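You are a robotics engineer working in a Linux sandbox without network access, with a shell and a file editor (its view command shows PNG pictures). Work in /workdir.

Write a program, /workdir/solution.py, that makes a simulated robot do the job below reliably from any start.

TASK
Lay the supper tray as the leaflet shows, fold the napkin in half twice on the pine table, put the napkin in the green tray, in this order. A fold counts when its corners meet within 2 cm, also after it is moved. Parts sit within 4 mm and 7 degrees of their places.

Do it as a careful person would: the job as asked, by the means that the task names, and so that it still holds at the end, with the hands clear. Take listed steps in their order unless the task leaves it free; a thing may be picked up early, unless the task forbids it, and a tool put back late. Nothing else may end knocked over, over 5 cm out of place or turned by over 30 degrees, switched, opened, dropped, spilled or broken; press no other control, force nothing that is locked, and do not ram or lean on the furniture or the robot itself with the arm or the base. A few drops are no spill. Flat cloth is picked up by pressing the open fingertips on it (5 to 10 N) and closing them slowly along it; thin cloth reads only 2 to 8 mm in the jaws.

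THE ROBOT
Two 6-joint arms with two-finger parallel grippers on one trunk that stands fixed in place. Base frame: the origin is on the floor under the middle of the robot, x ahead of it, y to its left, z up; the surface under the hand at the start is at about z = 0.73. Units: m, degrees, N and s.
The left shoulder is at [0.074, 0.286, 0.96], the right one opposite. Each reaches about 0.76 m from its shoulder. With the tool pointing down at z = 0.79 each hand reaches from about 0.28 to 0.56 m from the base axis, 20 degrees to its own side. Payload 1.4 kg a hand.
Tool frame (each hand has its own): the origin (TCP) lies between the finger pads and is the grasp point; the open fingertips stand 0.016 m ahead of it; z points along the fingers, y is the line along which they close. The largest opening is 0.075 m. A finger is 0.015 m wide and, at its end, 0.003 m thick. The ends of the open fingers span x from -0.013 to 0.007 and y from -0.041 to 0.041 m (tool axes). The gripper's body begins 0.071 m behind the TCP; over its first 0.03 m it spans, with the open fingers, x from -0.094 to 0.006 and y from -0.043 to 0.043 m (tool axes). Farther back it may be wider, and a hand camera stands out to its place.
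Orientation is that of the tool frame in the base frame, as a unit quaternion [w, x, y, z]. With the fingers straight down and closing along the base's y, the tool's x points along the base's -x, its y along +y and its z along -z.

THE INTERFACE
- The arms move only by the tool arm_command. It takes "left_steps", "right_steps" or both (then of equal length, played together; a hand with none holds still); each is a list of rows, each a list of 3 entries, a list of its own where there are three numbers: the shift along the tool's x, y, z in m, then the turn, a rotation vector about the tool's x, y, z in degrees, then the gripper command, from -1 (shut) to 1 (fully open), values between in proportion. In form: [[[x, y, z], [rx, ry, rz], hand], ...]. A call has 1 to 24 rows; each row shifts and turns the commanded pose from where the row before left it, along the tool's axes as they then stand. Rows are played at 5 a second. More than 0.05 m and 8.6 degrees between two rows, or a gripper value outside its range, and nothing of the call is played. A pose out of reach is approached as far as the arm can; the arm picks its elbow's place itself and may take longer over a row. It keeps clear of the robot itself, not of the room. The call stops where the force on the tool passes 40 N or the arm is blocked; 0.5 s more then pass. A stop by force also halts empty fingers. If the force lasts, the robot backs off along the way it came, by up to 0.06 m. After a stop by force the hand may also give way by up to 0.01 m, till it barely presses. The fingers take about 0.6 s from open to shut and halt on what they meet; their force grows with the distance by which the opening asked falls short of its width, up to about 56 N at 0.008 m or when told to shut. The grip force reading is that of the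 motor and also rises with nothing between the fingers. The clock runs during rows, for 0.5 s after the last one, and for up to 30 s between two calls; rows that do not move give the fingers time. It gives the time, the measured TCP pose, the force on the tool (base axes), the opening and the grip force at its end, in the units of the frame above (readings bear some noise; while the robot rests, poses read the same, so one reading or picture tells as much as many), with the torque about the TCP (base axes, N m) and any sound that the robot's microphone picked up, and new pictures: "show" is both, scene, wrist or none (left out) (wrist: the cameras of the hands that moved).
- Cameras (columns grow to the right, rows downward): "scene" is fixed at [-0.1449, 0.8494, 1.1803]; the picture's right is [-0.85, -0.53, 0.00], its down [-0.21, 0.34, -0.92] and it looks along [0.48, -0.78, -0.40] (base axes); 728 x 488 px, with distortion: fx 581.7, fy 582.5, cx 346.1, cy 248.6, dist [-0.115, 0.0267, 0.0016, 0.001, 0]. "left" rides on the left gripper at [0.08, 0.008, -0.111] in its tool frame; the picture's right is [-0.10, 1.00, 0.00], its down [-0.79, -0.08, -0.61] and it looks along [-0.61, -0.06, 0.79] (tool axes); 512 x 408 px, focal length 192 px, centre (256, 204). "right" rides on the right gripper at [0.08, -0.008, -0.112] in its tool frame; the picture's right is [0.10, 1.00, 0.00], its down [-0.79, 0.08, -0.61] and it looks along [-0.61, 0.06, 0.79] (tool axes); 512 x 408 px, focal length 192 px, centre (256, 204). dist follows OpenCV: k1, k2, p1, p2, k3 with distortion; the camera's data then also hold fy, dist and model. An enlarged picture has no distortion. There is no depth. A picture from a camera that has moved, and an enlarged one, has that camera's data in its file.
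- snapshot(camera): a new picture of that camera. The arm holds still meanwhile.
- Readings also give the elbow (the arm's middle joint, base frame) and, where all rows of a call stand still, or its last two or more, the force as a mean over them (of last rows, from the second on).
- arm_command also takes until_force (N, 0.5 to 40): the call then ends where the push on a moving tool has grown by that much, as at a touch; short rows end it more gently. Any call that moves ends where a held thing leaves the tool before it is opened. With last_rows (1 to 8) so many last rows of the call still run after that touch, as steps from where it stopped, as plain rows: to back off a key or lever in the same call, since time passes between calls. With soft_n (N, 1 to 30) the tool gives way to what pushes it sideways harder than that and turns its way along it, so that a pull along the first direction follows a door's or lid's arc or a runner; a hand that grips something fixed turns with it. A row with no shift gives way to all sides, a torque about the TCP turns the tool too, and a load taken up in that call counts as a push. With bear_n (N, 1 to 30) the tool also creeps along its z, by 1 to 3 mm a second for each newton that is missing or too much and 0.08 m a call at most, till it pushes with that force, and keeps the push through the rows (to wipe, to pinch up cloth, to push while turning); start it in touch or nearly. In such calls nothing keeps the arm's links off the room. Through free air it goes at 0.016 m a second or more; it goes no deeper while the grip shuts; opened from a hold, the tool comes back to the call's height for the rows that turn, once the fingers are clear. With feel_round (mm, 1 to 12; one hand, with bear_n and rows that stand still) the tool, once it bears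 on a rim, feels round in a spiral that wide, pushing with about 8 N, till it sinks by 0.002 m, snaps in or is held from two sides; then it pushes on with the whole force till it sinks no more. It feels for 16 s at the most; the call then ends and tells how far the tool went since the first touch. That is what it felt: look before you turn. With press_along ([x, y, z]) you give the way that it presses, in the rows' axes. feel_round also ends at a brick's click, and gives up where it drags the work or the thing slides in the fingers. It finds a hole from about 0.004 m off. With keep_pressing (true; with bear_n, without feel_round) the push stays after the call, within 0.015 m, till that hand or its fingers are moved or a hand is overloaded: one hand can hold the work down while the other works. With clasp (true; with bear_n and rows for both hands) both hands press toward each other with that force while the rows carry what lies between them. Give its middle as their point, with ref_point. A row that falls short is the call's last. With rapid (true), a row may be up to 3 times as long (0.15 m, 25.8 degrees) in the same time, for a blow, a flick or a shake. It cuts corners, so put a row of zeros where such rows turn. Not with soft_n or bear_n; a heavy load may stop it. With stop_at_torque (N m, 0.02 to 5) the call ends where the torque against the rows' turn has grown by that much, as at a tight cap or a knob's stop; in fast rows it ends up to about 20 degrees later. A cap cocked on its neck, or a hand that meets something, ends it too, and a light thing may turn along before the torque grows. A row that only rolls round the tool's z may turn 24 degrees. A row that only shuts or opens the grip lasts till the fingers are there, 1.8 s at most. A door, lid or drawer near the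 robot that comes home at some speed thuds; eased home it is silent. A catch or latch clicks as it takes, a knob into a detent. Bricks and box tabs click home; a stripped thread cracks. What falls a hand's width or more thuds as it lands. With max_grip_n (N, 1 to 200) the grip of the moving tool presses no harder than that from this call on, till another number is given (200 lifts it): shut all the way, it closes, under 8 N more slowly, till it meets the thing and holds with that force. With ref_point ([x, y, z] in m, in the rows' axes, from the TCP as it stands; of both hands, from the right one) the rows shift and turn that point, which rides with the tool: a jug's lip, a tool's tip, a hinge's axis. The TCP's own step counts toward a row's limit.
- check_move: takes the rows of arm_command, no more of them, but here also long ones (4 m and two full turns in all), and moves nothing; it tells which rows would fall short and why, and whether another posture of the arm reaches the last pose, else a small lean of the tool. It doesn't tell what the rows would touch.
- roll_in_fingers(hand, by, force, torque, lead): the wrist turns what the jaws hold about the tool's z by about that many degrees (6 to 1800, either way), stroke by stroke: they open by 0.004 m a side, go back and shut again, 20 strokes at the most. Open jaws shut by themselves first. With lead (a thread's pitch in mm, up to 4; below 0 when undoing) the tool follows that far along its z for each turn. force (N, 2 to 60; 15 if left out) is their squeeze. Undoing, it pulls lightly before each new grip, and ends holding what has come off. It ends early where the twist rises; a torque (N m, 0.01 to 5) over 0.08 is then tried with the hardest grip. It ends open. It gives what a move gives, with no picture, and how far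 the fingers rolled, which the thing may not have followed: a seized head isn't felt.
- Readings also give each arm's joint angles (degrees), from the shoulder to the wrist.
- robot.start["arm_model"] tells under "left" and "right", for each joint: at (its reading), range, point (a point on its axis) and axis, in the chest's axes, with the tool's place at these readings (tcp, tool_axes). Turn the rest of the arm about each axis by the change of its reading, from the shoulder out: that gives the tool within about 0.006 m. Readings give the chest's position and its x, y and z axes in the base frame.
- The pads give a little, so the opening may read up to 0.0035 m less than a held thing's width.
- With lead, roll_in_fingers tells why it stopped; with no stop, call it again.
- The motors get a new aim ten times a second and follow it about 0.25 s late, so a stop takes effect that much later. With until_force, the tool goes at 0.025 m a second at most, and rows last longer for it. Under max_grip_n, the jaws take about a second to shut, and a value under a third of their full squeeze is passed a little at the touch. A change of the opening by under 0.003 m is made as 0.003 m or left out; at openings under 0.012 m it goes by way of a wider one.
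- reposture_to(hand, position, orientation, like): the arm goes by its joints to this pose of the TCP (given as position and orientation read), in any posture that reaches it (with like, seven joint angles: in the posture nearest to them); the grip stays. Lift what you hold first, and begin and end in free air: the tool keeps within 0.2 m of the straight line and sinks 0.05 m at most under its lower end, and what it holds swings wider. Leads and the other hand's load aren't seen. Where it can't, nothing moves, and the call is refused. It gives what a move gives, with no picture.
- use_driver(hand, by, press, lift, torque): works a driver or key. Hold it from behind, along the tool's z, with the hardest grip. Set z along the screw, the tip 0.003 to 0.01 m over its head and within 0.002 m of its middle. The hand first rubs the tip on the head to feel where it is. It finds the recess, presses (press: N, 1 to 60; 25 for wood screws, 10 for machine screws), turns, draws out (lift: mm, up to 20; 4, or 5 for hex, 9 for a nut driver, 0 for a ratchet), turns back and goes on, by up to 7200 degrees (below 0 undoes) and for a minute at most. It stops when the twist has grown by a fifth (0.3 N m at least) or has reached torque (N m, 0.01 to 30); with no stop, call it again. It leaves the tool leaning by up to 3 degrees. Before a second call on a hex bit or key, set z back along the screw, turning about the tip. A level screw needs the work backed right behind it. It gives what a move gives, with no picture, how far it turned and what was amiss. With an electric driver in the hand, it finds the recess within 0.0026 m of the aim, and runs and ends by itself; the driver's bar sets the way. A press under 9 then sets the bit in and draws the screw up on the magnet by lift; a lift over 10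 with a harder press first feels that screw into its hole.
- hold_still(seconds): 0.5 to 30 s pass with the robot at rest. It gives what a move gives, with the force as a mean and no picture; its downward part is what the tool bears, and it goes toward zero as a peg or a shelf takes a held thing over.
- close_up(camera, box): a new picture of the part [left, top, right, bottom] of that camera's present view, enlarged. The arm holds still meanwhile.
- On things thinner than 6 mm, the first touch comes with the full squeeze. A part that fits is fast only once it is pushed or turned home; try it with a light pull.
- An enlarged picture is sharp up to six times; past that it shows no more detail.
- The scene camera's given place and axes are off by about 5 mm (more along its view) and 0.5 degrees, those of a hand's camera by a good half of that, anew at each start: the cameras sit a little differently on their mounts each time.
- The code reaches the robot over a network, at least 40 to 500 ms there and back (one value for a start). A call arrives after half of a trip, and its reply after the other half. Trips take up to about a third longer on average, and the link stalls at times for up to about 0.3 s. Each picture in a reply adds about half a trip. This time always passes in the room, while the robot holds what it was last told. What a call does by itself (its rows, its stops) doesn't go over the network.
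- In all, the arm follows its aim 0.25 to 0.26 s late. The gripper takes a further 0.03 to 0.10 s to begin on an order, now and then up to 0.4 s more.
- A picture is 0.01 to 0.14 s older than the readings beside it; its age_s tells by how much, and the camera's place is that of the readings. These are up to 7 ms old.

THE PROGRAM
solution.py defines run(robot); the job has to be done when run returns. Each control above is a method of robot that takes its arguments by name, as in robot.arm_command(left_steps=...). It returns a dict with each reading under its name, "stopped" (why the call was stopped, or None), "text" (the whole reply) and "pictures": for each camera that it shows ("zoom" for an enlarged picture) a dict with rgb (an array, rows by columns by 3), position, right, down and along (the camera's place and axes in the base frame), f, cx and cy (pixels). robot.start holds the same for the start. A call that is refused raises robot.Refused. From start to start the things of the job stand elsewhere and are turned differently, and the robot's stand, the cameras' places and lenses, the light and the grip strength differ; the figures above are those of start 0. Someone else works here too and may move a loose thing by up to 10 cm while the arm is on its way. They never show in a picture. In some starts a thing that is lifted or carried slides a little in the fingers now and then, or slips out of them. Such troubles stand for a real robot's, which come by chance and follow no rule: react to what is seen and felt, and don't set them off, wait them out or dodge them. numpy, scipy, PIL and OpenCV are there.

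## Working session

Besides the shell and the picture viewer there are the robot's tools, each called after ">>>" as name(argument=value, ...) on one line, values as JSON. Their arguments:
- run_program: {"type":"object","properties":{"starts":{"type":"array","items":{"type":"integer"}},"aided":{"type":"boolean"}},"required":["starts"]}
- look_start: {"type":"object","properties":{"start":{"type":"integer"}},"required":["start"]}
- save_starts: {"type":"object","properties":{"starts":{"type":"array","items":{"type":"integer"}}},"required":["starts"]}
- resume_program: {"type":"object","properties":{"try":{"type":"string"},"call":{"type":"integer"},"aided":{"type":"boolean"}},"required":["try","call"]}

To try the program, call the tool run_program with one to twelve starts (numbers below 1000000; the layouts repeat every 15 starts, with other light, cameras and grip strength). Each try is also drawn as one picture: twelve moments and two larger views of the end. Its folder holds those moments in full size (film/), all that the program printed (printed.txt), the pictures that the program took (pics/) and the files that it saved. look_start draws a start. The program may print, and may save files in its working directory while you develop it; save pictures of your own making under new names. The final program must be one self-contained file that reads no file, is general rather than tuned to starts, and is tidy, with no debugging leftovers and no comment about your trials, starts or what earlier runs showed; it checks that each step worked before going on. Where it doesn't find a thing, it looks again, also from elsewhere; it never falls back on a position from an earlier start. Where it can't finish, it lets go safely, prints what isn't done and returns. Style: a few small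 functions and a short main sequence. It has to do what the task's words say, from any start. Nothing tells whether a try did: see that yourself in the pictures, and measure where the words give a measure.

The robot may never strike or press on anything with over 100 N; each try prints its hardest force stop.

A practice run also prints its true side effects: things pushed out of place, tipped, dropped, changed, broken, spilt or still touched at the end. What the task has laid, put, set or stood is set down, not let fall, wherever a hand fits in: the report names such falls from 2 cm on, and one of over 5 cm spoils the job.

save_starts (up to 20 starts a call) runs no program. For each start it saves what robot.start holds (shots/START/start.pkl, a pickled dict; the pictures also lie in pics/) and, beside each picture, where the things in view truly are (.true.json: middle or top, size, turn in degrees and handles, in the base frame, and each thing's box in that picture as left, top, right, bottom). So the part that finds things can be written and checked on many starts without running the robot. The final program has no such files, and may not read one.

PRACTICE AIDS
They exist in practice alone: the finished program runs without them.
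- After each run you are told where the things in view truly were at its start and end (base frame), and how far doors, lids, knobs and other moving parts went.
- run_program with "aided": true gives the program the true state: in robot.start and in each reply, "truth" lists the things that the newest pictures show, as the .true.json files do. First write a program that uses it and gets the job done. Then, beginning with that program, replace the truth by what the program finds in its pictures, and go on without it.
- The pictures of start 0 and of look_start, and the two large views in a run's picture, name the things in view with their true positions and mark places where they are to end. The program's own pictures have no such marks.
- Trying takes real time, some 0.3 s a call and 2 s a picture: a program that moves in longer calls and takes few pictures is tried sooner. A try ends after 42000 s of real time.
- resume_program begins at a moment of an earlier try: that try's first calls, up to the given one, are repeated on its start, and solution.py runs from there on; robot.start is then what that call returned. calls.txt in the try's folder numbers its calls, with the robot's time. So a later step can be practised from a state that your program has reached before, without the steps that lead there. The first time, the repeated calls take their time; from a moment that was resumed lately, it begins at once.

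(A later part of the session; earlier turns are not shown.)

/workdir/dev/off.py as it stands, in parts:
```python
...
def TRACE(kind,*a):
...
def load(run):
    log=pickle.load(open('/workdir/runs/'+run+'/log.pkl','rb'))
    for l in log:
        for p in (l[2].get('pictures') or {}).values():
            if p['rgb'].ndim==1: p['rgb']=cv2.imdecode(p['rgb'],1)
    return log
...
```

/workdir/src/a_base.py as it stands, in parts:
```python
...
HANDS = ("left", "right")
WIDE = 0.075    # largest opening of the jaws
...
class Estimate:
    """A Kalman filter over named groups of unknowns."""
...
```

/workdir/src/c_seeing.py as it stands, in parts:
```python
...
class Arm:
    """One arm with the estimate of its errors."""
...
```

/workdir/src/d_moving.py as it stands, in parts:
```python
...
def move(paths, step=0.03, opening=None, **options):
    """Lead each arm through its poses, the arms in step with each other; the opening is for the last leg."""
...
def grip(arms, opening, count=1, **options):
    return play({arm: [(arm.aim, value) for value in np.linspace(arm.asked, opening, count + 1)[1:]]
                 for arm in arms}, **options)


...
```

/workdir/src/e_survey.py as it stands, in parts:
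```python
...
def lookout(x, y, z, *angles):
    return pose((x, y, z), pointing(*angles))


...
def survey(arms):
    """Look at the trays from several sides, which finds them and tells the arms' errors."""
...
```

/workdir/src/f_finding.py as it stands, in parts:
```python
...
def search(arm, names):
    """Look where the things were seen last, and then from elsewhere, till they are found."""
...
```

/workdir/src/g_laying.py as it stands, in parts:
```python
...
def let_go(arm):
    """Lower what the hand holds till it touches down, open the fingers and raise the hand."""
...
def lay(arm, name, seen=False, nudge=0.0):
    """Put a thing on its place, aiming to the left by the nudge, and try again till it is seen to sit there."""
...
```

```bash
cd /workdir && cat dev/head.py; ls dev/e*.py | tr '\n' ' '; cat src/e_survey.py | sed -n '/^def survey/,$p'; ls shots | wc -l; ls shots/755
```

```text
# ================================================================ dev harness
import sys, pickle, time, traceback, base64, zlib
np.set_printoptions(linewidth=200, suppress=True, precision=4)
A = np.array
class Rec:
    def __init__(s, robot):
        s.r = robot; s.start = robot.start; s.Refused = robot.Refused; s.log = [('start', {}, robot.start, None)]; s.last = dict(robot.start); s.arms = []; s.T = {}; s.note(robot.start); s.extra = {}; s.t0 = time.time()
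    def note(s, r):
        st = [t for t in r.get('truth') or [] if t['name'] == 'long chopstick']
        if st: s.T['sticks'] = st
        for t in r.get('truth') or []: s.T[t['name']] = t
    def state(s):
        if not s.arms: return None
        e = s.arms[0].estimate
        return pickle.dumps((e.__dict__, [{k: v for k, v in a.__dict__.items() if k not in ('robot', 'estimate', 'chain')} for a in s.arms], s.extra))
    def __getattr__(s, n):
        def f(**k):
            st = s.state()
            if time.time() - s.t0 > 2700: raise RuntimeError('wall time')
            try: r = getattr(s.r, n)(**k)
            except s.Refused: print('REFUSED', n, k); s.log.append((n, k, {'pictures': {}}, st)); raise
            s.last.update(r); s.note(r)
            q = dict(r); q['pictures'] = {c: {**p, 'rgb': cv2.imencode('.jpg', p['rgb'], [cv2.IMWRITE_JPEG_QUALITY, 94, cv2.IMWRITE_JPEG_SAMPLING_FACTOR, cv2.IMWRITE_JPEG_SAMPLING_FACTOR_444])[1].ravel()} for c, p in (r.get('pictures') or {}).items()}
            s.log.append((n, k, q, st))
            o = {a: b for a, b in k.items() if not a.endswith('_steps') and b != 'none'}
            if 't' in r and n != 'snapshot':
                print('#%d t=%.1f' % (len(s.log) - 1, r['t']), o or '', r.get('stopped') or '', *['%s%d %s F%s o=%.1f g=%.0f' % (h[0], len(k[h + '_steps']), np.round(r[h + '_position'], 3), r[h + '_force'], r[h + '_opening'] * 1e3, r[h + '_grip_force']) for h in HANDS if h + '_steps' in k])
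            elif n == 'check_move': 'fall short' in r['text'] and print('#%d' % (len(s.log) - 1), r['text'][:110])
            else: print('#%d' % (len(s.log) - 1), n, o)
            return r
        return f
REC = [None]
def TRACE(kind, *a):
    if kind == 'fit':
        view, name, mean, points, pixels, found, matched, res = a
        d = difference(view.arm.tool(), view.arm.tool(mean=mean)); e = view.arm.estimate
        print('   fit', view.arm.hand[0], name, len(found), int(found.sum()), int(matched), round(float(np.median(abs(res))), 2), 'arm', np.round(d[:3] * 1e3, 1), np.round(np.degrees(d[3:]), 1), 'at', np.round(e.get(name, mean)[:3], 4), np.round(np.degrees(e.get(name, mean)[3:]), 1))
    elif kind == 'final':
        for n in PLACES: print('FINAL', end=''); TRACE('error', a[0], n)
        print()
    elif kind == 'picture0': a[0].robot.snapshot(camera=a[0].hand)
    elif kind == 'why': traceback.print_exc(file=sys.stdout)
    elif kind == 'arms': REC[0].arms = a[0]
    elif kind == 'picture': a[0].robot.snapshot(camera=a[0].hand); TRACE('error', *a)
    elif kind == 'error':
        arm, n = a; e = arm.estimate; T = REC[0].T
        if 'supper tray' not in T: return
        tr = T['supper tray']; W = np.linalg.inv(flat_pose(*tr['centre'][:2], TABLE, tr['yaw'] + 90)); L = np.linalg.inv(e.where('tray')) @ e.where(n)
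        h = VESSELS[n].height / 2 if n in VESSELS else 0; c = apply(L, [0, 0, h])
        t = T[n] if n in VESSELS else min(T['sticks'], key=lambda t: np.linalg.norm(apply(W, t['centre']) - c))
        print('   ERR', n, 'est-true', np.round((c - apply(W, t['centre'])) * 1e3, 1), 'true-place', np.round((apply(W, t['centre']) - PLACES[n] - UP * h) * 1e3, 1), 'tilt', round(lean_of(L), 1), t.get('tilt'), 'yaw', round(yaw_of(L[:3, 0]), 1), t.get('yaw'))
    elif kind == 'drift': print('   drift', a[0], *['%s%s' % ((d[:3] * 1e3).round(1), np.degrees(d[3:]).round(1)) for d in (difference(g, m.tool()) for m, g in a[1].items())])
    elif kind == 'tips': a[0].robot.close_up(camera=a[0].hand, box=[126, 70, 386, 278])
    elif kind == 'napkin':
        t = REC[0].T.get('napkin')
        if t: print('  napkin', a[0], t['own_corners'], t['top_z'], t['lies_open'])
    elif kind == 'corners':
        t = REC[0].T.get('napkin'); print('   corners', (a[0][:, :2] * 1e3).round().astype(int).tolist(), *[(np.array(x) * 1).tolist() for x in a[1:]])
        if t: print('  napkin seen', t['own_corners'], t['top_z'], t['lies_open'])
    elif kind == 'caught':
        T = REC[0].T
        if 'napkin' in T: g = T['green tray']; print('   NOTE caught', np.round(apply(np.linalg.inv(flat_pose(*g['centre'][:2], TABLE, g['yaw'] + 90)), T['napkin']['own_corners'][2]) * 1e3), g['centre'], g['yaw'], g.get('tilt'))
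    elif kind == 'scene': scene_zoom(*a)
    elif kind == 'truth':
        for n in a:
            t = REC[0].T.get(n)
            for t in (t if isinstance(t, list) else [t] if t else []): print('   TRUTH', n, {k: v for k, v in t.items() if k not in ('name', 'box', 'size', 'corners')})
    else: print('  ', kind, *a)
def scene_zoom(p, w):
    r = REC[0]; c = r.start['pictures']['scene']; d = A(p) - c['position']
    x, y = d @ c['right'] / (d @ c['along']), d @ c['down'] / (d @ c['along']); s = 1 + c['dist'][0] * (x * x + y * y)
    u = A([c['f'] * x * s + c['cx'], c['f'] * y * s + c['cy']]); h = w * c['f'] / np.linalg.norm(d); H, W = c['rgb'].shape[:2]
    try: r.close_up(camera='scene', box=[int(max(0, u[0] - h)), int(max(0, u[1] - h * .67)), int(min(W, u[0] + h)), int(min(H, u[1] + h * .67))])
    except r.Refused as e: print(e)
def resume(rec):
    now = rec.start; k = min(BLOBS, key=lambda k: np.linalg.norm(np.r_[now['left_position'], now['right_position']] - BLOBS[k][0]))
    start, state, T = pickle.loads(zlib.decompress(base64.b64decode(BLOBS[k][1]))); rec.start = start; rec.T = {**T, **rec.T}; rec.log[0] = ('start', {}, {**start, 'truth': list(T.values())}, None)
    e, arms_state, rec.extra = pickle.loads(state); est = Estimate(); arms = [Arm(rec, h, est) for h in HANDS]; est.__dict__.update(e)
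    for a, d in zip(arms, arms_state): a.__dict__.update(d); a.aim = a.reading; a.load = 0; a.asked = a.opening * (a.opening > .009)
    rec.arms = arms
    return arms, k
_run = globals().get('run')
def run(robot):
    sys.stdout = open('out.txt', 'w', buffering=1)
    rec = REC[0] = Rec(robot); t0 = time.time(); c0 = time.process_time()
    try: (globals().get('main') or _run)(rec)
    except Exception: traceback.print_exc(file=sys.stdout)
    finally: pickle.dump(rec.log, open('log.pkl', 'wb')); print('wall', time.time() - t0, 'cpu', time.process_time() - c0)
dev/e1.py dev/e10.py dev/e10b.py dev/e11.py dev/e11b.py dev/e12.py dev/e12b.py dev/e13.py dev/e14.py dev/e14b.py dev/e15.py dev/e15b.py dev/e16.py dev/e17.py dev/e18.py dev/e19.py dev/e2.py dev/e20.py dev/e21.py dev/e22.py dev/e23.py dev/e24.py dev/e25.py dev/e26.py dev/e27.py dev/e28.py dev/e29.py dev/e3.py dev/e30.py dev/e31.py dev/e32.py dev/e33.py dev/e34.py dev/e35.py dev/e36.py dev/e37.py dev/e38.py dev/e39.py dev/e4.py dev/e40.py dev/e41.py dev/e42.py dev/e43.py dev/e44.py dev/e45.py dev/e46.py dev/e47.py dev/e48.py dev/e49.py dev/e5.py dev/e50.py dev/e51.py dev/e6.py dev/e7.py dev/e8.py dev/e9.py dev/ed.py def survey(arms):
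    """Look at the trays from several sides, which finds them and tells the arms' errors."""
    reply, known, walls, views = arms[0].robot.start, set(), [], {arm: [] for arm in arms}
    for poses in [None] + LOOKOUTS:
        if poses:
            reply = move({arm: [lookout(*p)] for arm, p in zip(arms, poses)}, show="wrist")
        for arm, nearest in zip(arms[::-1], TRAYS):
            view = View(arm, reply["pictures"][arm.hand])
            views[arm].append(view)
            for name in dict.fromkeys([nearest, "tray"]):
                if (name == nearest or name in known) and find_tray(view, name, name in known):
                    known.add(name)
            if nearest == "tray" and "tray" in known:
                walls.append(find_wall(view))
    for arm in arms:
        view = View(arm, reply["pictures"][arm.hand])
        view.rgb = np.mean([v.rgb for v in views[arm]], axis=0)
        fit_fingers(view)
    if len(known) < len(TRAYS):
        raise Failed("the trays were not found")
    arm.estimate.reset("wall", arm.estimate.get("tray")[1] + np.median(walls), [0.01])
    find_obstacles(arm.estimate, overview(arms))


28
pics
start.pkl
```

>>> save_starts(starts=[768])

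```text
shots/768: start.pkl, pics/000_scene.true.json, pics/000_right.true.json, pics/000_left.true.json
```

```bash
cd /workdir/dev && python3 - <<'E'
import pickle
st=pickle.load(open('/workdir/shots/768/start.pkl','rb'))
open('v.py','w').write('V=%r\n'%{k:st[k] for k in ('arm_model','chest position')})
E
cat > e52.py <<'E'
def main(r):
    r.start = {**r.start, **V, 'pictures': {c: r.snapshot(camera=c)['pictures'][c] for c in ('left', 'right', 'scene')}}
    est = Estimate(); arms = r.arms = [Arm(r, h, est) for h in HANDS]; left, right = arms
    TRACE('truth', 'rice bowl', 'supper tray'); TRACE('scene', r.T['rice bowl']['centre'], 0.12)
    let_go(right); let_go(right); grip([right], WIDE)
    survey(arms)
    move({left: [lookout(0.33, 0.4, 0.93, 0)]})
    TRACE('truth', 'rice bowl'); TRACE('scene', r.T['rice bowl']['centre'], 0.12)
    search(right, ['relish dish', 'tea cup'])
    lay(right, 'rice bowl')
E
python3 build.py e52.py+v.py; grep -n "class Chain" -A25 ../src/a_base.py
```

```text
2122 lines
105:class Chain:
106-    """Kinematics of one arm; joint angles are in radians."""
107-
108-    def __init__(self, model, chest):
109-        self.used = [j for j, axis in enumerate(model["axis"]) if any(axis)]
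110-        self.axes = unit(np.array(model["axis"])[self.used])
111-        self.points = np.array(model["point"])[self.used] + chest
112-        self.home = np.radians(model["at"])[self.used]
113-        self.limits = np.radians(model["range"])[self.used]
114-        self.tool = pose(model["tcp"] + chest, turn(turn_of(np.transpose(model["tool_axes"]))))
115-
116-    def forward(self, joints):
117-        """The tool's pose and its Jacobian."""
118-        frame, axes, points = np.eye(4), [], []
119-        for axis, point, angle in zip(self.axes, self.points, joints - self.home):
120-            axes.append(frame[:3, :3] @ axis)
121-            points.append(apply(frame, point))
122-            rotation = turn(axis * angle)
123-            frame = frame @ pose(point - rotation @ point, rotation)
124-        frame = frame @ self.tool
125-        return frame, np.c_[np.cross(axes, frame[:3, 3] - points), axes].T
126-
127-    def inverse(self, target, joints):
128-        """Joint angles that come nearest to the target, and the distance left over."""
129-        for _ in range(25):
130-            frame, jacobian = self.forward(joints)
```

>>> resume_program(try="144_start768", call=55, aided=true)

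```text
start 768: the program ran to its end; ended at 125 s after 41 calls; force stops 0; side effects: none; picture: runs/146_start768/film.png
truly, at the start (base frame, m): rice bowl middle [0.502, -0.192, 0.757], turned 67.0 degrees; relish dish middle [0.44, -0.312, 0.743], turned 60.0 degrees; tea cup middle [0.56, -0.415, 0.759], turned -74.0 degrees; long chopstick middle [0.233, 0.084, 0.747], turned 101.0 degrees; long chopstick middle [0.271, 0.092, 0.747], turned 101.0 degrees; napkin middle [0.417, 0.042, 0.732], its own corners [[0.544, -0.157, 0.731], [0.61, 0.159, 0.731], [0.3, 0.223, 0.751], [0.233, -0.076, 0.731]], 100% lying open; pine table top [0.548, -0.01, 0.73], turned 90.0 degrees; basket top [0.363, 0.327, 0.735], turned -92.0 degrees; chopstick stand middle [0.252, 0.088, 0.736], turned -79.0 degrees; supper tray middle [0.283, -0.285, 0.742], turned -90.0 degrees; green tray middle [0.363, 0.327, 0.745], turned -92.0 degrees
truly, at the end (base frame, m): rice bowl middle [0.351, -0.197, 0.77], turned 67.0 degrees; relish dish middle [0.44, -0.312, 0.743], turned 60.0 degrees; tea cup middle [0.56, -0.415, 0.759], turned -74.0 degrees; long chopstick middle [0.233, 0.084, 0.747], turned 101.0 degrees; long chopstick middle [0.271, 0.092, 0.747], turned 101.0 degrees; napkin middle [0.417, 0.042, 0.732], its own corners [[0.544, -0.157, 0.731], [0.61, 0.159, 0.731], [0.3, 0.223, 0.751], [0.233, -0.076, 0.731]], 100% lying open; pine table top [0.548, -0.01, 0.73], turned 90.0 degrees; basket top [0.363, 0.327, 0.735], turned -92.0 degrees; supper tray middle [0.283, -0.285, 0.742], turned -90.0 degrees; green tray middle [0.363, 0.327, 0.745], turned -92.0 degrees; chopstick stand middle [0.252, 0.088, 0.736], turned -79.0 degrees
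```

```bash
cd /workdir && cp dev/final_143.py solution.py; grep -v "^#.*F\[" runs/146_start768/out.txt | cut -c1-200 | tail -80; ls runs/146_start768/pics | grep png | tr '\n' ' '
```

```text
   wall -0.19971426242823942
   find green tray [ 0.102  0.484 -0.352  0.   ]
   find tray [ 0.617  0.28  -0.298  0.   ]
   fit l tray 290 249 248 0.13 arm [-2.1 -1.7 -8.9] [1.4 0.7 1.5] at [ 0.2845 -0.2861  0.73  ] [-0.  -0.   1.3]
   find tray [ 0.652  0.284 -0.296  0.   ]
   fit r tray 213 180 180 0.11 arm [-0.8  2.1  1.2] [-0.1  0.1 -0.3] at [ 0.2838 -0.2864  0.73  ] [-0.  -0.   1.1]
   wall -0.15755204225951547
   find green tray [0.934 0.36  0.32  0.   ]
   fit l green tray 61 61 61 0.11 arm [-0.1  1.9 -0.4] [ 0.  -0.  -0.2] at [0.3597 0.3312 0.73  ] [ 0.   0.  -0.5]
   find tray [ 0.012  0.298 -0.038  0.   ]
   fingers [-0.3 -0.1  0.3  0.1]
   fingers [-0.6 -0.2  0.6  0.3]
   fit r tray 223 187 187 0.12 arm [-0.3 -1.6 -0.5] [-0.2  0.  -0. ] at [ 0.2848 -0.2865  0.73  ] [-0. -0.  1.]
   fit r green tray 49 49 49 0.01 arm [0.4 0.2 0.8] [ 0.2 -0.2 -0.5] at [0.3606 0.3301 0.73  ] [ 0.   0.  -0.9]
   fit l green tray 52 52 52 0.11 arm [-1.9  0.6 -0.8] [-0.1  0.   0.2] at [0.3606 0.3299 0.73  ] [ 0.   0.  -0.9]
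   fit l tray 243 206 204 0.13 arm [-1.3 -0.1  0.6] [ 0.   0.1 -0.5] at [ 0.2853 -0.2849  0.73  ] [-0.  -0.   0.4]
   stand [ 0.415  0.252  0.09  12.   ]
   leaflet [ 0.571  0.722 -0.162 10.   ]
   TRUTH rice bowl {'centre': [0.351, -0.197, 0.77], 'yaw': 67.0, 'tilt': 26, 'foot_top_z': [0.717, 0.823]}
#12 close_up {'camera': 'scene', 'box': [392, 209, 522, 296]}
   way 0 0.5 0.0 0.012
#15 snapshot {'camera': 'right'}
   fit r tray 54 24 24 0.11 arm [-0.3 -0.2  0. ] [-0.   0.1  0.1] at [ 0.2857 -0.2849  0.73  ] [-0.  -0.   0.4]
   spot relish dish 0.87 0.6 [ 0.442 -0.314]
#16 close_up {'camera': 'right', 'box': [195, 65, 265, 140]}
   fit r relish dish 48 48 46 0.1 arm [ 0.  -0.1 -1.6] [ 0.   0.1 -0. ] at [ 0.4418 -0.3129  0.7302] [-0.  -0.2 -0. ]
   spot tea cup 0.69 0.13 [ 0.564 -0.418]
#17 close_up {'camera': 'right', 'box': [132, 144, 196, 208]}
   fit r tea cup 74 74 74 0.09 arm [ 0.2 -0.1 -0.1] [ 0.  0. -0.] at [ 0.5618 -0.4161  0.73  ] [-0.2 -0.1  0. ]
   way 0 0.5 0.0 0.012
#20 snapshot {'camera': 'right'}
   fit r tray 43 24 24 0.12 arm [-0.2 -0.3 -0.1] [-0.1  0.   0.2] at [ 0.2855 -0.2848  0.73  ] [ 0.  -0.   0.4]
   spot rice bowl 0.43 0.48 [ 0.346 -0.196]
#21 close_up {'camera': 'right', 'box': [288, 0, 451, 102]}
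   fit r rice bowl 28 18 14 0.15 arm [ 0.3 -0.  -0.1] [-0. -0.  0.] at [ 0.3444 -0.1955  0.7308] [ 2.9  0.7 -0. ]
   fit r rice bowl 28 16 14 0.16 arm [ 0.3  0.1 -0. ] [-0. -0.  0.] at [ 0.3446 -0.1961  0.7304] [2.2 0.4 0. ]
   way 0 0.5 0.0 0.012
#24 snapshot {'camera': 'right'}
   spot rice bowl 0.29 0.36 [ 0.778 -0.268]
   way 0 0.5 0.0 0.012
#27 snapshot {'camera': 'right'}
   fit r green tray 21 21 21 0.01 arm [-0.4 -0.  -0.1] [-0.  0.  0.] at [0.3605 0.3293 0.73  ] [ 0.   0.  -1.2]
   spot rice bowl 0.34 0.57 [0.712 0.004]
   way 0 0.5 0.0 0.012
#30 snapshot {'camera': 'right'}
   fit r green tray 45 45 45 0.02 arm [ 0.9 -1.6 -1.5] [-0.5  0.1 -0.1] at [0.3604 0.3296 0.73  ] [ 0.   0.  -1.3]
   spot rice bowl 0.26 0.44 [0.618 0.022]
   way 0 0.5 0.0 0.012
#33 snapshot {'camera': 'right'}
   fit r green tray 34 34 34 0.11 arm [-0.5 -0.   0.5] [0.2 0.1 0. ] at [0.3606 0.3297 0.73  ] [ 0.   0.  -1.2]
   spot rice bowl 0.3 0.66 [ 0.72  -0.014]
   way 0 0.5 0.0 0.012
#36 snapshot {'camera': 'right'}
   fit r tray 112 112 112 0.12 arm [ 0.9 -1.1  0.7] [-0.2 -0.1 -0.1] at [ 0.2847 -0.2848  0.73  ] [0.  0.  0.3]
   spot rice bowl 0.77 0.73 [ 0.352 -0.2  ]
#37 close_up {'camera': 'right', 'box': [121, 64, 229, 167]}
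   fit r rice bowl 48 48 26 0.83 arm [-0.1 -0.3 -0.6] [-0.1  0.1  0. ] at [ 0.3543 -0.1977  0.7433] [ -0.9 -13.2  -0. ]
   fit r rice bowl 48 16 11 0.69 arm [-0.6  0.1 -0. ] [-0.  0. -0.] at [ 0.3551 -0.2004  0.7312] [-0.9 -6.1 -0. ]
   way 0 0.5 0.0 0.012
#40 snapshot {'camera': 'right'}
   fit r tray 254 253 253 0.12 arm [-0.5  1.2  0.1] [ 0.1 -0.   0.2] at [ 0.2849 -0.2849  0.73  ] [0.  0.  0.4]
   fit r green tray 19 19 19 0.11 arm [-0.1 -0.3  0.1] [ 0.1 -0.1 -0.1] at [0.3605 0.3295 0.73  ] [ 0.   0.  -1.2]
   spot rice bowl 0.67 0.67 [ 0.342 -0.198]
#41 close_up {'camera': 'right', 'box': [256, 119, 346, 202]}
   fit r rice bowl 43 29 23 0.55 arm [-1.1 -0.2 -0. ] [ 0.  0. -0.] at [ 0.3471 -0.1969  0.7298] [-0.3 -4.6 -0. ]
   fit r rice bowl 43 28 26 0.69 arm [-1.5 -0.4  0. ] [ 0.  0. -0.] at [ 0.3489 -0.1963  0.7286] [ 0.4 -7.1 -0. ]
Traceback (most recent call last):
  File "solution.py", line 2107, in run
    try: (globals().get('main') or _run)(rec)
         ~~~~~~~~~~~~~~~~~~~~~~~~~~~~~~~^^^^^
  File "solution.py", line 2121, in main
    lay(right, 'rice bowl')
    ~~~^^^^^^^^^^^^^^^^^^^^
  File "solution.py", line 1181, in lay
    search(arm, [name])
    ~~~~~~^^^^^^^^^^^^^
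  File "solution.py", line 1047, in search
    raise Failed(f"the {missing[0]} was not found")
<run_path>.Failed: the rice bowl was not found
wall 54.734454870224 cpu 12.154103239000001
067_zoom.png 068_left.png 069_right.png 070_scene.png 071_zoom.png 073_left.png 073_right.png 074_left.png 074_right.png 076_left.png 076_right.png 078_left.png 078_right.png 080_left.png 080_right.png 083_zoom.png 086_right.png 087_zoom.png 088_zoom.png 091_right.png 092_zoom.png 096_right.png 099_right.png 103_right.png 106_right.png 109_right.png 110_zoom.png 114_right.png 115_zoom.png 
```

```bash
cd /workdir/runs/146_start768/pics && python3 -c "
import cv2,numpy as np
im=[cv2.resize(cv2.imread(f),(500,400)) for f in ['083_zoom.png','109_right.png','110_zoom.png','091_right.png','114_right.png','115_zoom.png']]
cv2.imwrite('/workdir/dev/m1.jpg',np.vstack([np.hstack(im[:3]),np.hstack(im[3:])]))"; cd /workdir; sed -n '/^class Estimate/,$p' src/a_base.py; cat dev/lib0.py | head -40; grep -n "def glance" -A22 src/*.py
```

```text
class Estimate:
    """A Kalman filter over named groups of unknowns."""

    def __init__(self):
        self.mean, self.cov, self.slots = np.zeros(0), np.zeros((0, 0)), {}

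    def reset(self, name, mean, sigma):
        if name not in self.slots:
            self.slots[name] = len(self.mean) + np.arange(len(sigma))
            self.mean = np.pad(self.mean, (0, len(sigma)))
            self.cov = np.pad(self.cov, (0, len(sigma)))
        self.fade(name, 0.0, sigma)
        self.mean[self.slots[name]] = mean

    def fade(self, name, kept, sigma):
        """Keep only a share of a group, and add new uncertainty to it."""
        slot = self.slots[name]
        self.mean[slot] *= kept
        self.cov[slot] *= kept
        self.cov[:, slot] *= kept
        self.cov[slot, slot] += np.square(sigma)

    def get(self, name, mean=None):
        return (self.mean if mean is None else mean)[self.slots[name]]

    def put(self, name, frame, sigma):
        self.reset(name, np.r_[frame[:3, 3], turn_of(frame[:3, :3])], sigma)

    def where(self, name, mean=None):
        values = self.get(name, mean)
        return pose(values[:3], turn(values[3:]))

    def solve(self, residuals, names, mean, outlier):
        """A robust Gauss-Newton step from mean; the result is not yet taken over."""
        errors = residuals(mean)
        jacobian = np.zeros((len(errors), len(mean)))
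        for i in np.concatenate([self.slots[name] for name in names]):
            nudged = mean.copy()
            nudged[i] += 1e-6
            jacobian[:, i] = (residuals(nudged) - errors) / 1e-6
        prior, step = np.linalg.inv(self.cov), np.zeros(len(mean))
        for scale in outlier * np.array([4, 2, 1, 1, 1]):
            weighted = jacobian.T / (1 + ((errors + jacobian @ step) / scale) ** 2) ** 2
            cov = np.linalg.inv(prior + weighted @ jacobian)
            step = cov @ (prior @ (self.mean - mean) - weighted @ errors)
        return mean + step, (cov + cov.T) / 2

    def update(self, residuals, names, outlier):
        self.mean, self.cov = self.solve(residuals, names, self.mean, outlier)


import numpy as np, cv2, pickle, time
from scipy.spatial.transform import Rotation as Rot
DOWN=np.diag([-1.,1,-1])
def ori(yaw=0,tilt=0,roll=0):
    return Rot.from_euler('ZY',[yaw,-tilt],degrees=True).as_matrix()@DOWN@Rot.from_euler('z',roll,degrees=True).as_matrix()
def quat(q): return Rot.from_quat([q[1],q[2],q[3],q[0]]).as_matrix()
def proj(c,p):
    d=np.array(p)-c['position']
    x,y,z=d@c['right'],d@c['down'],d@c['along']
    x=x/z;y=y/z
    if 'dist' in c:
        k1,k2,p1,p2,k3=c['dist'];r=x*x+y*y;s=1+k1*r+k2*r*r
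        x,y=x*s+2*p1*x*y+p2*(r+2*x*x),y*s+p1*(r+2*y*y)+2*p2*x*y
    return np.stack([c['f']*x+c['cx'],c.get('fy',c['f'])*y+c['cy']],-1)
class Rec:
    def __init__(s,robot):
        s.r=robot; s.start=robot.start; s.Refused=robot.Refused; s.log=[('start',{},robot.start)]; s.last=dict(robot.start)
    def __getattr__(s,n):
        def f(**k):
            r=getattr(s.r,n)(**k); s.log.append((n,k,r)); s.last.update(r); return r
        return f
    def save(s): pickle.dump(s.log,open('log.pkl','wb'))
class Mover:
    def __init__(s,robot):
        s.r=robot; s.cmd={h:s.pose(h) for h in('left','right')}; s.g={h:min(1,robot.start[h+'_opening']/0.0375-1) for h in('left','right')}
    def pose(s,h): return np.array(s.r.last[h+'_position']),quat(s.r.last[h+'_orientation'])
    def go(s,step=0.03,turn=7,n=1,rest=1,verbose=True,**kw):
        T={h:kw.pop(h) for h in('left','right') if h in kw}
        for h,t in T.items():
            p,R=s.cmd[h]
            n=max(n,int(np.ceil(np.linalg.norm(t[0]-p)/step)),int(np.ceil(np.degrees(Rot.from_matrix(R.T@t[1]).magnitude())/turn)))
        rows={}
        for h,t in T.items():
            p,R=s.cmd[h]; rv=Rot.from_matrix(R.T@t[1]).as_rotvec()/n; d=(t[0]-p)/n; g=t[2] if len(t)>2 else s.g[h]
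            rr=[]
            for i in range(n):
                rr.append([(R.T@d).tolist(),np.degrees(rv).tolist(),float(s.g[h]+(g-s.g[h])*(i+1)/n)]); R=R@Rot.from_rotvec(rv).as_matrix()
            rows[h]=rr+[[[0,0,0],[0,0,0],float(g)]]*rest; s.cmd[h]=(np.array(t[0],float),t[1]); s.g[h]=g
        N=n+rest
        for i in range(0,N,24):
src/d_moving.py:91:def glance(arm, around=None):
src/d_moving.py-92-    """A new picture from this hand: all of its view, or enlarged to just hold the points."""
src/d_moving.py-93-    if around is None:
src/d_moving.py-94-        return View(arm, arm.robot.snapshot(camera=arm.hand)["pictures"][arm.hand])
src/d_moving.py-95-    lens = arm.robot.start["pictures"][arm.hand]
src/d_moving.py-96-    size = np.array(lens["rgb"].shape[1::-1])
src/d_moving.py-97-    local = apply(np.linalg.inv(arm.tool() @ arm.camera_in_tool()), around)
src/d_moving.py-98-    pixels = lens["f"] * local[:, :2] / np.maximum(local[:, 2:], 1e-3) + [lens["cx"], lens["cy"]]
src/d_moving.py-99-    low = np.clip(pixels.min(axis=0), 0, size - 64)
src/d_moving.py-100-    box = np.r_[low, np.clip(pixels.max(axis=0), low + 64, size)]
src/d_moving.py-101-    return View(arm, arm.robot.close_up(camera=arm.hand, box=[int(v) for v in box])["pictures"]["zoom"])
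src/d_moving.py-102-
src/d_moving.py-103-
```

View /workdir/dev/m1.jpg

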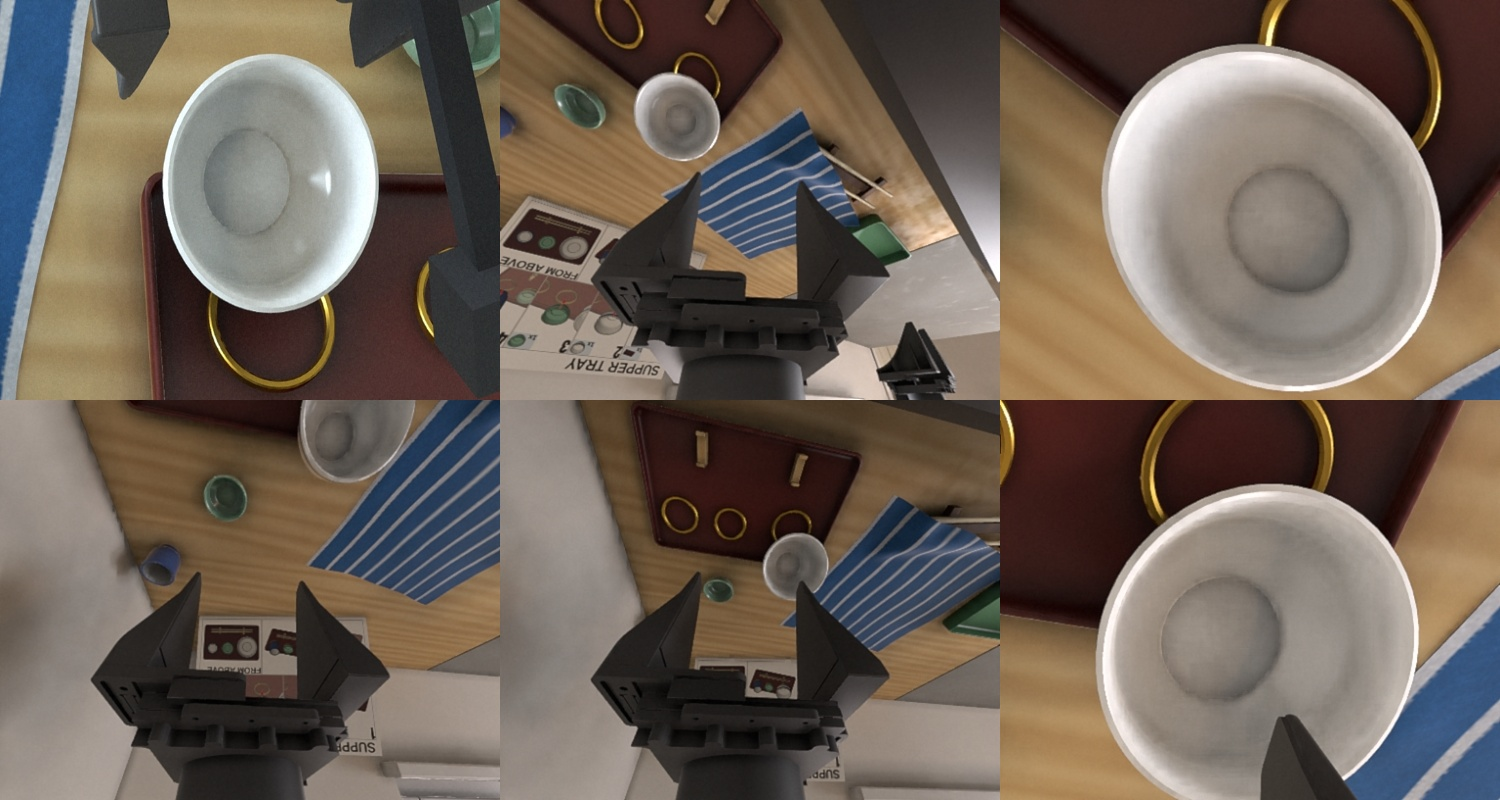

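```bash
cd /workdir/runs && for f in */printed.txt */out.txt; do r=${f%%_*}; [ $((10#$r)) -ge 100 ] && grep -H -E "Trying the (rice|relish|tea|first chop|second chop)|Not done: laying" $f; done | sed -E 's/; the commanded.*//; s/a move was stopped: stopped in//' | cut -c1-190
```

```text
103_start416/printed.txt:Trying the tea cup again: the tea cup is no longer there
103_start417/printed.txt:Trying the rice bowl again:  row 6 (right hand): the held thing left the tool
103_start417/printed.txt:Trying the relish dish again: the relish dish is no longer there
107_start478/printed.txt:Trying the tea cup again: the tea cup is no longer there
107_start479/printed.txt:Trying the rice bowl again: the fingers did not get round the rice bowl
107_start480/printed.txt:Trying the rice bowl again: the rice bowl is no longer there
107_start484/printed.txt:Trying the tea cup again: the tea cup is no longer there
124_start677/printed.txt:Not done: laying the tray, the first fold, the second fold, putting the napkin in the green tray (the rice bowl was not found)
124_start682/printed.txt:Trying the tea cup again: the tea cup is no longer there
124_start686/printed.txt:Trying the tea cup again: the tea cup is no longer there
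124_start686/printed.txt:Trying the tea cup again:  row 3 (right hand): the arm was blocked
128_start689/printed.txt:Trying the rice bowl again: the rice bowl is no longer there
128_start690/printed.txt:Trying the tea cup again: the tea cup is no longer there
128_start693/printed.txt:Trying the tea cup again: the tea cup is no longer there
128_start693/printed.txt:Trying the tea cup again:  row 9 (right hand): the held thing left the tool
128_start693/printed.txt:Not done: laying the tray, the first fold, the second fold, putting the napkin in the green tray (the tea cup was not found)
128_start694/printed.txt:Trying the relish dish again: the relish dish is no longer there
132_start703/printed.txt:Trying the tea cup again: the tea cup is no longer there
132_start710/printed.txt:Trying the relish dish again: the relish dish is no longer there
134_start731/printed.txt:Trying the tea cup again:  row 3 (right hand): the arm was blocked (forearm on something outside)
134_start741/printed.txt:Trying the tea cup again: the tea cup is no longer there
137_start750/printed.txt:Trying the rice bowl again: the rice bowl is no longer there
137_start754/printed.txt:Trying the first chopstick again: the first chopstick is no longer there
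143_start757/printed.txt:Trying the tea cup again: the tea cup is no longer there
143_start767/printed.txt:Trying the tea cup again: the tea cup is no longer there
144_start768/printed.txt:Trying the rice bowl again:  row 9 (right hand): the held thing left the tool
144_start768/printed.txt:Not done: laying the tray, the first fold, the second fold, putting the napkin in the green tray (the rice bowl was not found)
144_start773/printed.txt:Trying the rice bowl again:  row 5 (right hand): the held thing left the tool
100_start401/out.txt:Trying the tea cup again:  row 3 (right hand): the arm was blocked
105_start437/out.txt:Trying the relish dish again: the relish dish is no longer there
105_start457/out.txt:Trying the relish dish again: the relish dish is no longer there
106_start469/out.txt:Not done: laying the tray, the first fold, the second fold, putting the napkin in the green tray (the napkin does not come to lie flat and free)
113_start514/out.txt:Trying the tea cup again: the fingers did not get round the tea cup
113_start559/out.txt:Trying the tea cup again:  row 14 (right hand): the held thing left the tool
113_start589/out.txt:Trying the tea cup again:  row 6 (right hand): the held thing left the tool
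114_start529/out.txt:Trying the tea cup again: the tea cup is no longer there
115_start433/out.txt:Trying the relish dish again: the relish dish is no longer there
115_start478/out.txt:Trying the second chopstick again: the second chopstick is no longer there
115_start478/out.txt:Trying the second chopstick again: the second chopstick is no longer there
115_start478/out.txt:Trying the second chopstick again: the second chopstick is no longer there
115_start478/out.txt:Trying the second chopstick again: the second chopstick is no longer there
115_start478/out.txt:Trying the second chopstick again: the fingers missed the second chopstick
115_start478/out.txt:Trying the second chopstick again: the second chopstick is no longer there
115_start478/out.txt:Not done: laying the tray, the first fold, the second fold, putting the napkin in the green tray (the second chopstick is not in its place)
122_start652/out.txt:Trying the rice bowl again:  row 9 (right hand): the held thing left the tool
122_start652/out.txt:Trying the tea cup again: the tea cup is no longer there
122_start653/out.txt:Trying the relish dish again: the relish dish is no longer there
122_start654/out.txt:Trying the relish dish again: the relish dish is no longer there
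122_start655/out.txt:Trying the relish dish again: the relish dish is no longer there
122_start664/out.txt:Trying the tea cup again: the tea cup is no longer there
122_start670/out.txt:Trying the tea cup again:  row 2 (right hand): the arm was blocked
122_start670/out.txt:Trying the tea cup again: the fingers did not get round the tea cup
122_start670/out.txt:Not done: laying the tray, the first fold, the second fold, putting the napkin in the green tray (the tea cup was not found)
123_start655/out.txt:Trying the tea cup again: the tea cup is no longer there
123_start670/out.txt:Trying the relish dish again: the relish dish is no longer there
125_start686/out.txt:Trying the tea cup again: the tea cup is no longer there
133_start714/out.txt:Trying the tea cup again: the tea cup is no longer there
133_start724/out.txt:Trying the relish dish again: the relish dish is no longer there
135_start710/out.txt:Trying the relish dish again: the relish dish is no longer there
135_start731/out.txt:Trying the tea cup again: the tea cup is no longer there
```

```bash
cd /workdir && sed -n 1,104p src/a_base.py; cat src/d_moving.py
```

```text
"""Lay the supper tray, fold the napkin twice and put it in the green tray.

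The arms' readings are several degrees off, so each picture of a known thing
also refines a model of each arm's errors. All poses are 4 x 4 matrices in the
base frame, and are true poses unless they are called readings.
"""
import contextlib
import functools
import itertools
from collections import namedtuple

import cv2
import numpy as np
from scipy import ndimage, signal
from scipy.spatial.transform import Rotation

TABLE = 0.73
HANDS = ("left", "right")
WIDE = 0.075    # largest opening of the jaws
TIP = 0.016     # how far the fingertips stand ahead of the TCP
STRETCHED = np.radians(25)    # with less bend in its elbow an arm no longer follows well
AHEAD, LEFT, UP = np.eye(3)


class Failed(Exception):
    """A step of the job could not be done."""


# ---------------------------------------------------------------- geometry

def unit(v):
    return v / np.maximum(np.linalg.norm(v, axis=-1, keepdims=True), 1e-12)


def turn(rotvec):
    return cv2.Rodrigues(np.array(rotvec, float))[0]


def turn_of(rotation):
    return Rotation.from_matrix(rotation).as_rotvec()


def pose(position=(0, 0, 0), rotation=np.eye(3)):
    result = np.eye(4)
    result[:3, :3], result[:3, 3] = rotation, position
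    return result


def flat_pose(x, y, z=TABLE, yaw=0.0):
    return pose((x, y, z), turn(UP * np.radians(yaw)))


def yaw_of(direction):
    return np.degrees(np.arctan2(direction[1], direction[0]))


def level(frame):
    return flat_pose(*frame[:3, 3], yaw_of(frame[:3, 0]))


def lean_of(frame):
    return np.degrees(np.arccos(np.clip(frame[2, 2], -1, 1)))


def apply(frame, points):
    return np.asarray(points) @ frame[:3, :3].T + frame[:3, 3]


def shifted(frame, by):
    return pose(frame[:3, 3] + by, frame[:3, :3])


def difference(a, b):
    """The shift and the turn, in base axes, that lead from pose a to pose b."""
    return np.r_[b[:3, 3] - a[:3, 3], turn_of(b[:3, :3] @ a[:3, :3].T)]


def advanced(frame, by):
    return pose(frame[:3, 3] + by[:3], turn(by[3:]) @ frame[:3, :3])


def pointing(yaw, tilt=0.0, roll=0.0):
    """Tool axes with the fingers leaning from straight down: by tilt toward yaw, by roll to the left of it."""
    return Rotation.from_euler("ZXY", [yaw, roll, 180 - tilt], degrees=True).as_matrix()


def tips_at(point, rotation):
    return pose(point - TIP * rotation[:, 2], rotation)


def finger_at(point, rotation, side, opening):
    """The tool's pose when the tip of the finger on that side is at the point."""
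    return tips_at(point - rotation[:, 1] * np.sign(rotation[:, 1] @ side) * opening / 2, rotation)


def leaned(rotation, toward, degrees):
    return turn(np.cross(toward, UP) * np.radians(degrees)) @ rotation


def circle(radius, count=48):
    angles = np.linspace(0, 2 * np.pi, count, endpoint=False)
    return radius * np.c_[np.cos(angles), np.sin(angles), np.zeros(count)]


# ---------------------------------------------------------------- moving

PLAY = np.radians(0.45)    # how far a joint at rest may lag behind its command


def row(begin, end, opening):
    step = np.linalg.inv(begin) @ end
    return [step[:3, 3].tolist(), np.degrees(turn_of(step[:3, :3])).tolist(),
            float(np.clip(2 * opening / WIDE - 1, -1, 1))]


def allowed(arm, path, opening):
    """Whether the arm can pass through these poses, with a little to spare toward the robot's body."""
    if min(map(arm.room, path)) < 1:
        return False
    readings = [arm.aim] + [arm.reading_for(shifted(target, (-0.005, 0, 0))) for target in path]
    steps = [row(a, b, opening) for a, b in zip(readings, readings[1:])]
    return "fall short" not in arm.robot.check_move(**{arm.hand + "_steps": steps})["text"]


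def play(rows, show="none", **options):
    """Send each arm's rows of (reading, opening); the reply to the last call."""
    count = max(map(len, rows.values()))
    for first in range(0, count, 24):
        steps, before = {}, {arm: (arm.aim, arm.asked) for arm in rows}
        for arm, own in rows.items():
            for reading, arm.asked in own[first:first + 24]:
                reading = arm.drawn_in(reading)
                steps.setdefault(arm.hand + "_steps", []).append(row(arm.aim, reading, arm.asked))
                arm.aim = reading
        try:
            reply = arm.robot.arm_command(**steps, show=show if first + 24 >= count else "none", **options)
        except arm.robot.Refused as refusal:
            for arm in rows:
                arm.aim, arm.asked = before[arm]
            raise Failed(f"a move was refused: {refusal}") from None
        reply["stopped"] = reply["stopped"] or next((key for key in reply if "out of reach" in key), None)
        for arm in rows:
            arm.read(reply)
            jacobian = arm.chain.forward(arm.joints)[1]
            lag = np.clip(np.linalg.pinv(jacobian) @ difference(arm.reading, arm.aim), -PLAY, PLAY)
            if reply["stopped"]:
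                arm.aim, arm.load = arm.reading, 0.0
            elif not arm.load:
                arm.aim = advanced(arm.reading, jacobian @ lag)
        if reply["stopped"]:
            break
    return reply


def move(paths, step=0.03, opening=None, **options):
    """Lead each arm through its poses, the arms in step with each other; the opening is for the last leg."""
    rows, stations = {arm: [(arm.aim, None)] for arm in paths}, list(zip(*paths.values()))
    for targets in stations:
        for arm, target in zip(paths, targets):
            arm.check_reach(target)
        legs = {arm: (rows[arm][-1][0], difference(rows[arm][-1][0], arm.reading_for(target)))
                for arm, target in zip(paths, targets)}
        count = 1 + int(max(max(np.linalg.norm(way[:3]) / step, np.linalg.norm(way[3:]) / 0.14)
                            for _, way in legs.values()))
        for arm, (begin, way) in legs.items():
            jaws = opening if opening is not None and targets is stations[-1] else arm.asked
            rows[arm] += [(advanced(begin, way * (i + 1) / count), jaws) for i in range(count)]
    settling = 3 if "show" in options else 0    # a picture is older than its readings
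    reply = play({arm: own[1:] + settling * own[-1:] for arm, own in rows.items()}, **options)
    if reply["stopped"] and "until_force" not in options:
        raise Failed(f"a move was stopped: {reply['stopped']}")
    return reply


def grip(arms, opening, count=1, **options):
    return play({arm: [(arm.aim, value) for value in np.linspace(arm.asked, opening, count + 1)[1:]]
                 for arm in arms}, **options)


def holding(arm):
    return arm.asked < 0.001 < arm.opening


def steer(targets):
    """A short move, reckoned from where the hands have got to, which makes up for the joints' friction."""
    errors = {arm: difference(arm.tool(), target) for arm, target in targets.items()}
    count = 1 + int(max(np.linalg.norm(error * [1, 1, 1, 0.1, 0.1, 0.1]) for error in errors.values()) / 0.007)
    reply = play({arm: [(advanced(arm.aim, error * (i + 1) / count), arm.asked) for i in range(count)]
                  for arm, error in errors.items()})
    TRACE("steer", *[np.round(difference(t, a.tool())[:3] * 1e3, 1) for a, t in targets.items()])  # DEV
    if reply["stopped"]:
        raise Failed(f"a move was stopped: {reply['stopped']}")


def glance(arm, around=None):
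    """A new picture from this hand: all of its view, or enlarged to just hold the points."""
    if around is None:
        return View(arm, arm.robot.snapshot(camera=arm.hand)["pictures"][arm.hand])
    lens = arm.robot.start["pictures"][arm.hand]
    size = np.array(lens["rgb"].shape[1::-1])
    local = apply(np.linalg.inv(arm.tool() @ arm.camera_in_tool()), around)
    pixels = lens["f"] * local[:, :2] / np.maximum(local[:, 2:], 1e-3) + [lens["cx"], lens["cy"]]
    low = np.clip(pixels.min(axis=0), 0, size - 64)
    box = np.r_[low, np.clip(pixels.max(axis=0), low + 64, size)]
    return View(arm, arm.robot.close_up(camera=arm.hand, box=[int(v) for v in box])["pictures"]["zoom"])
```

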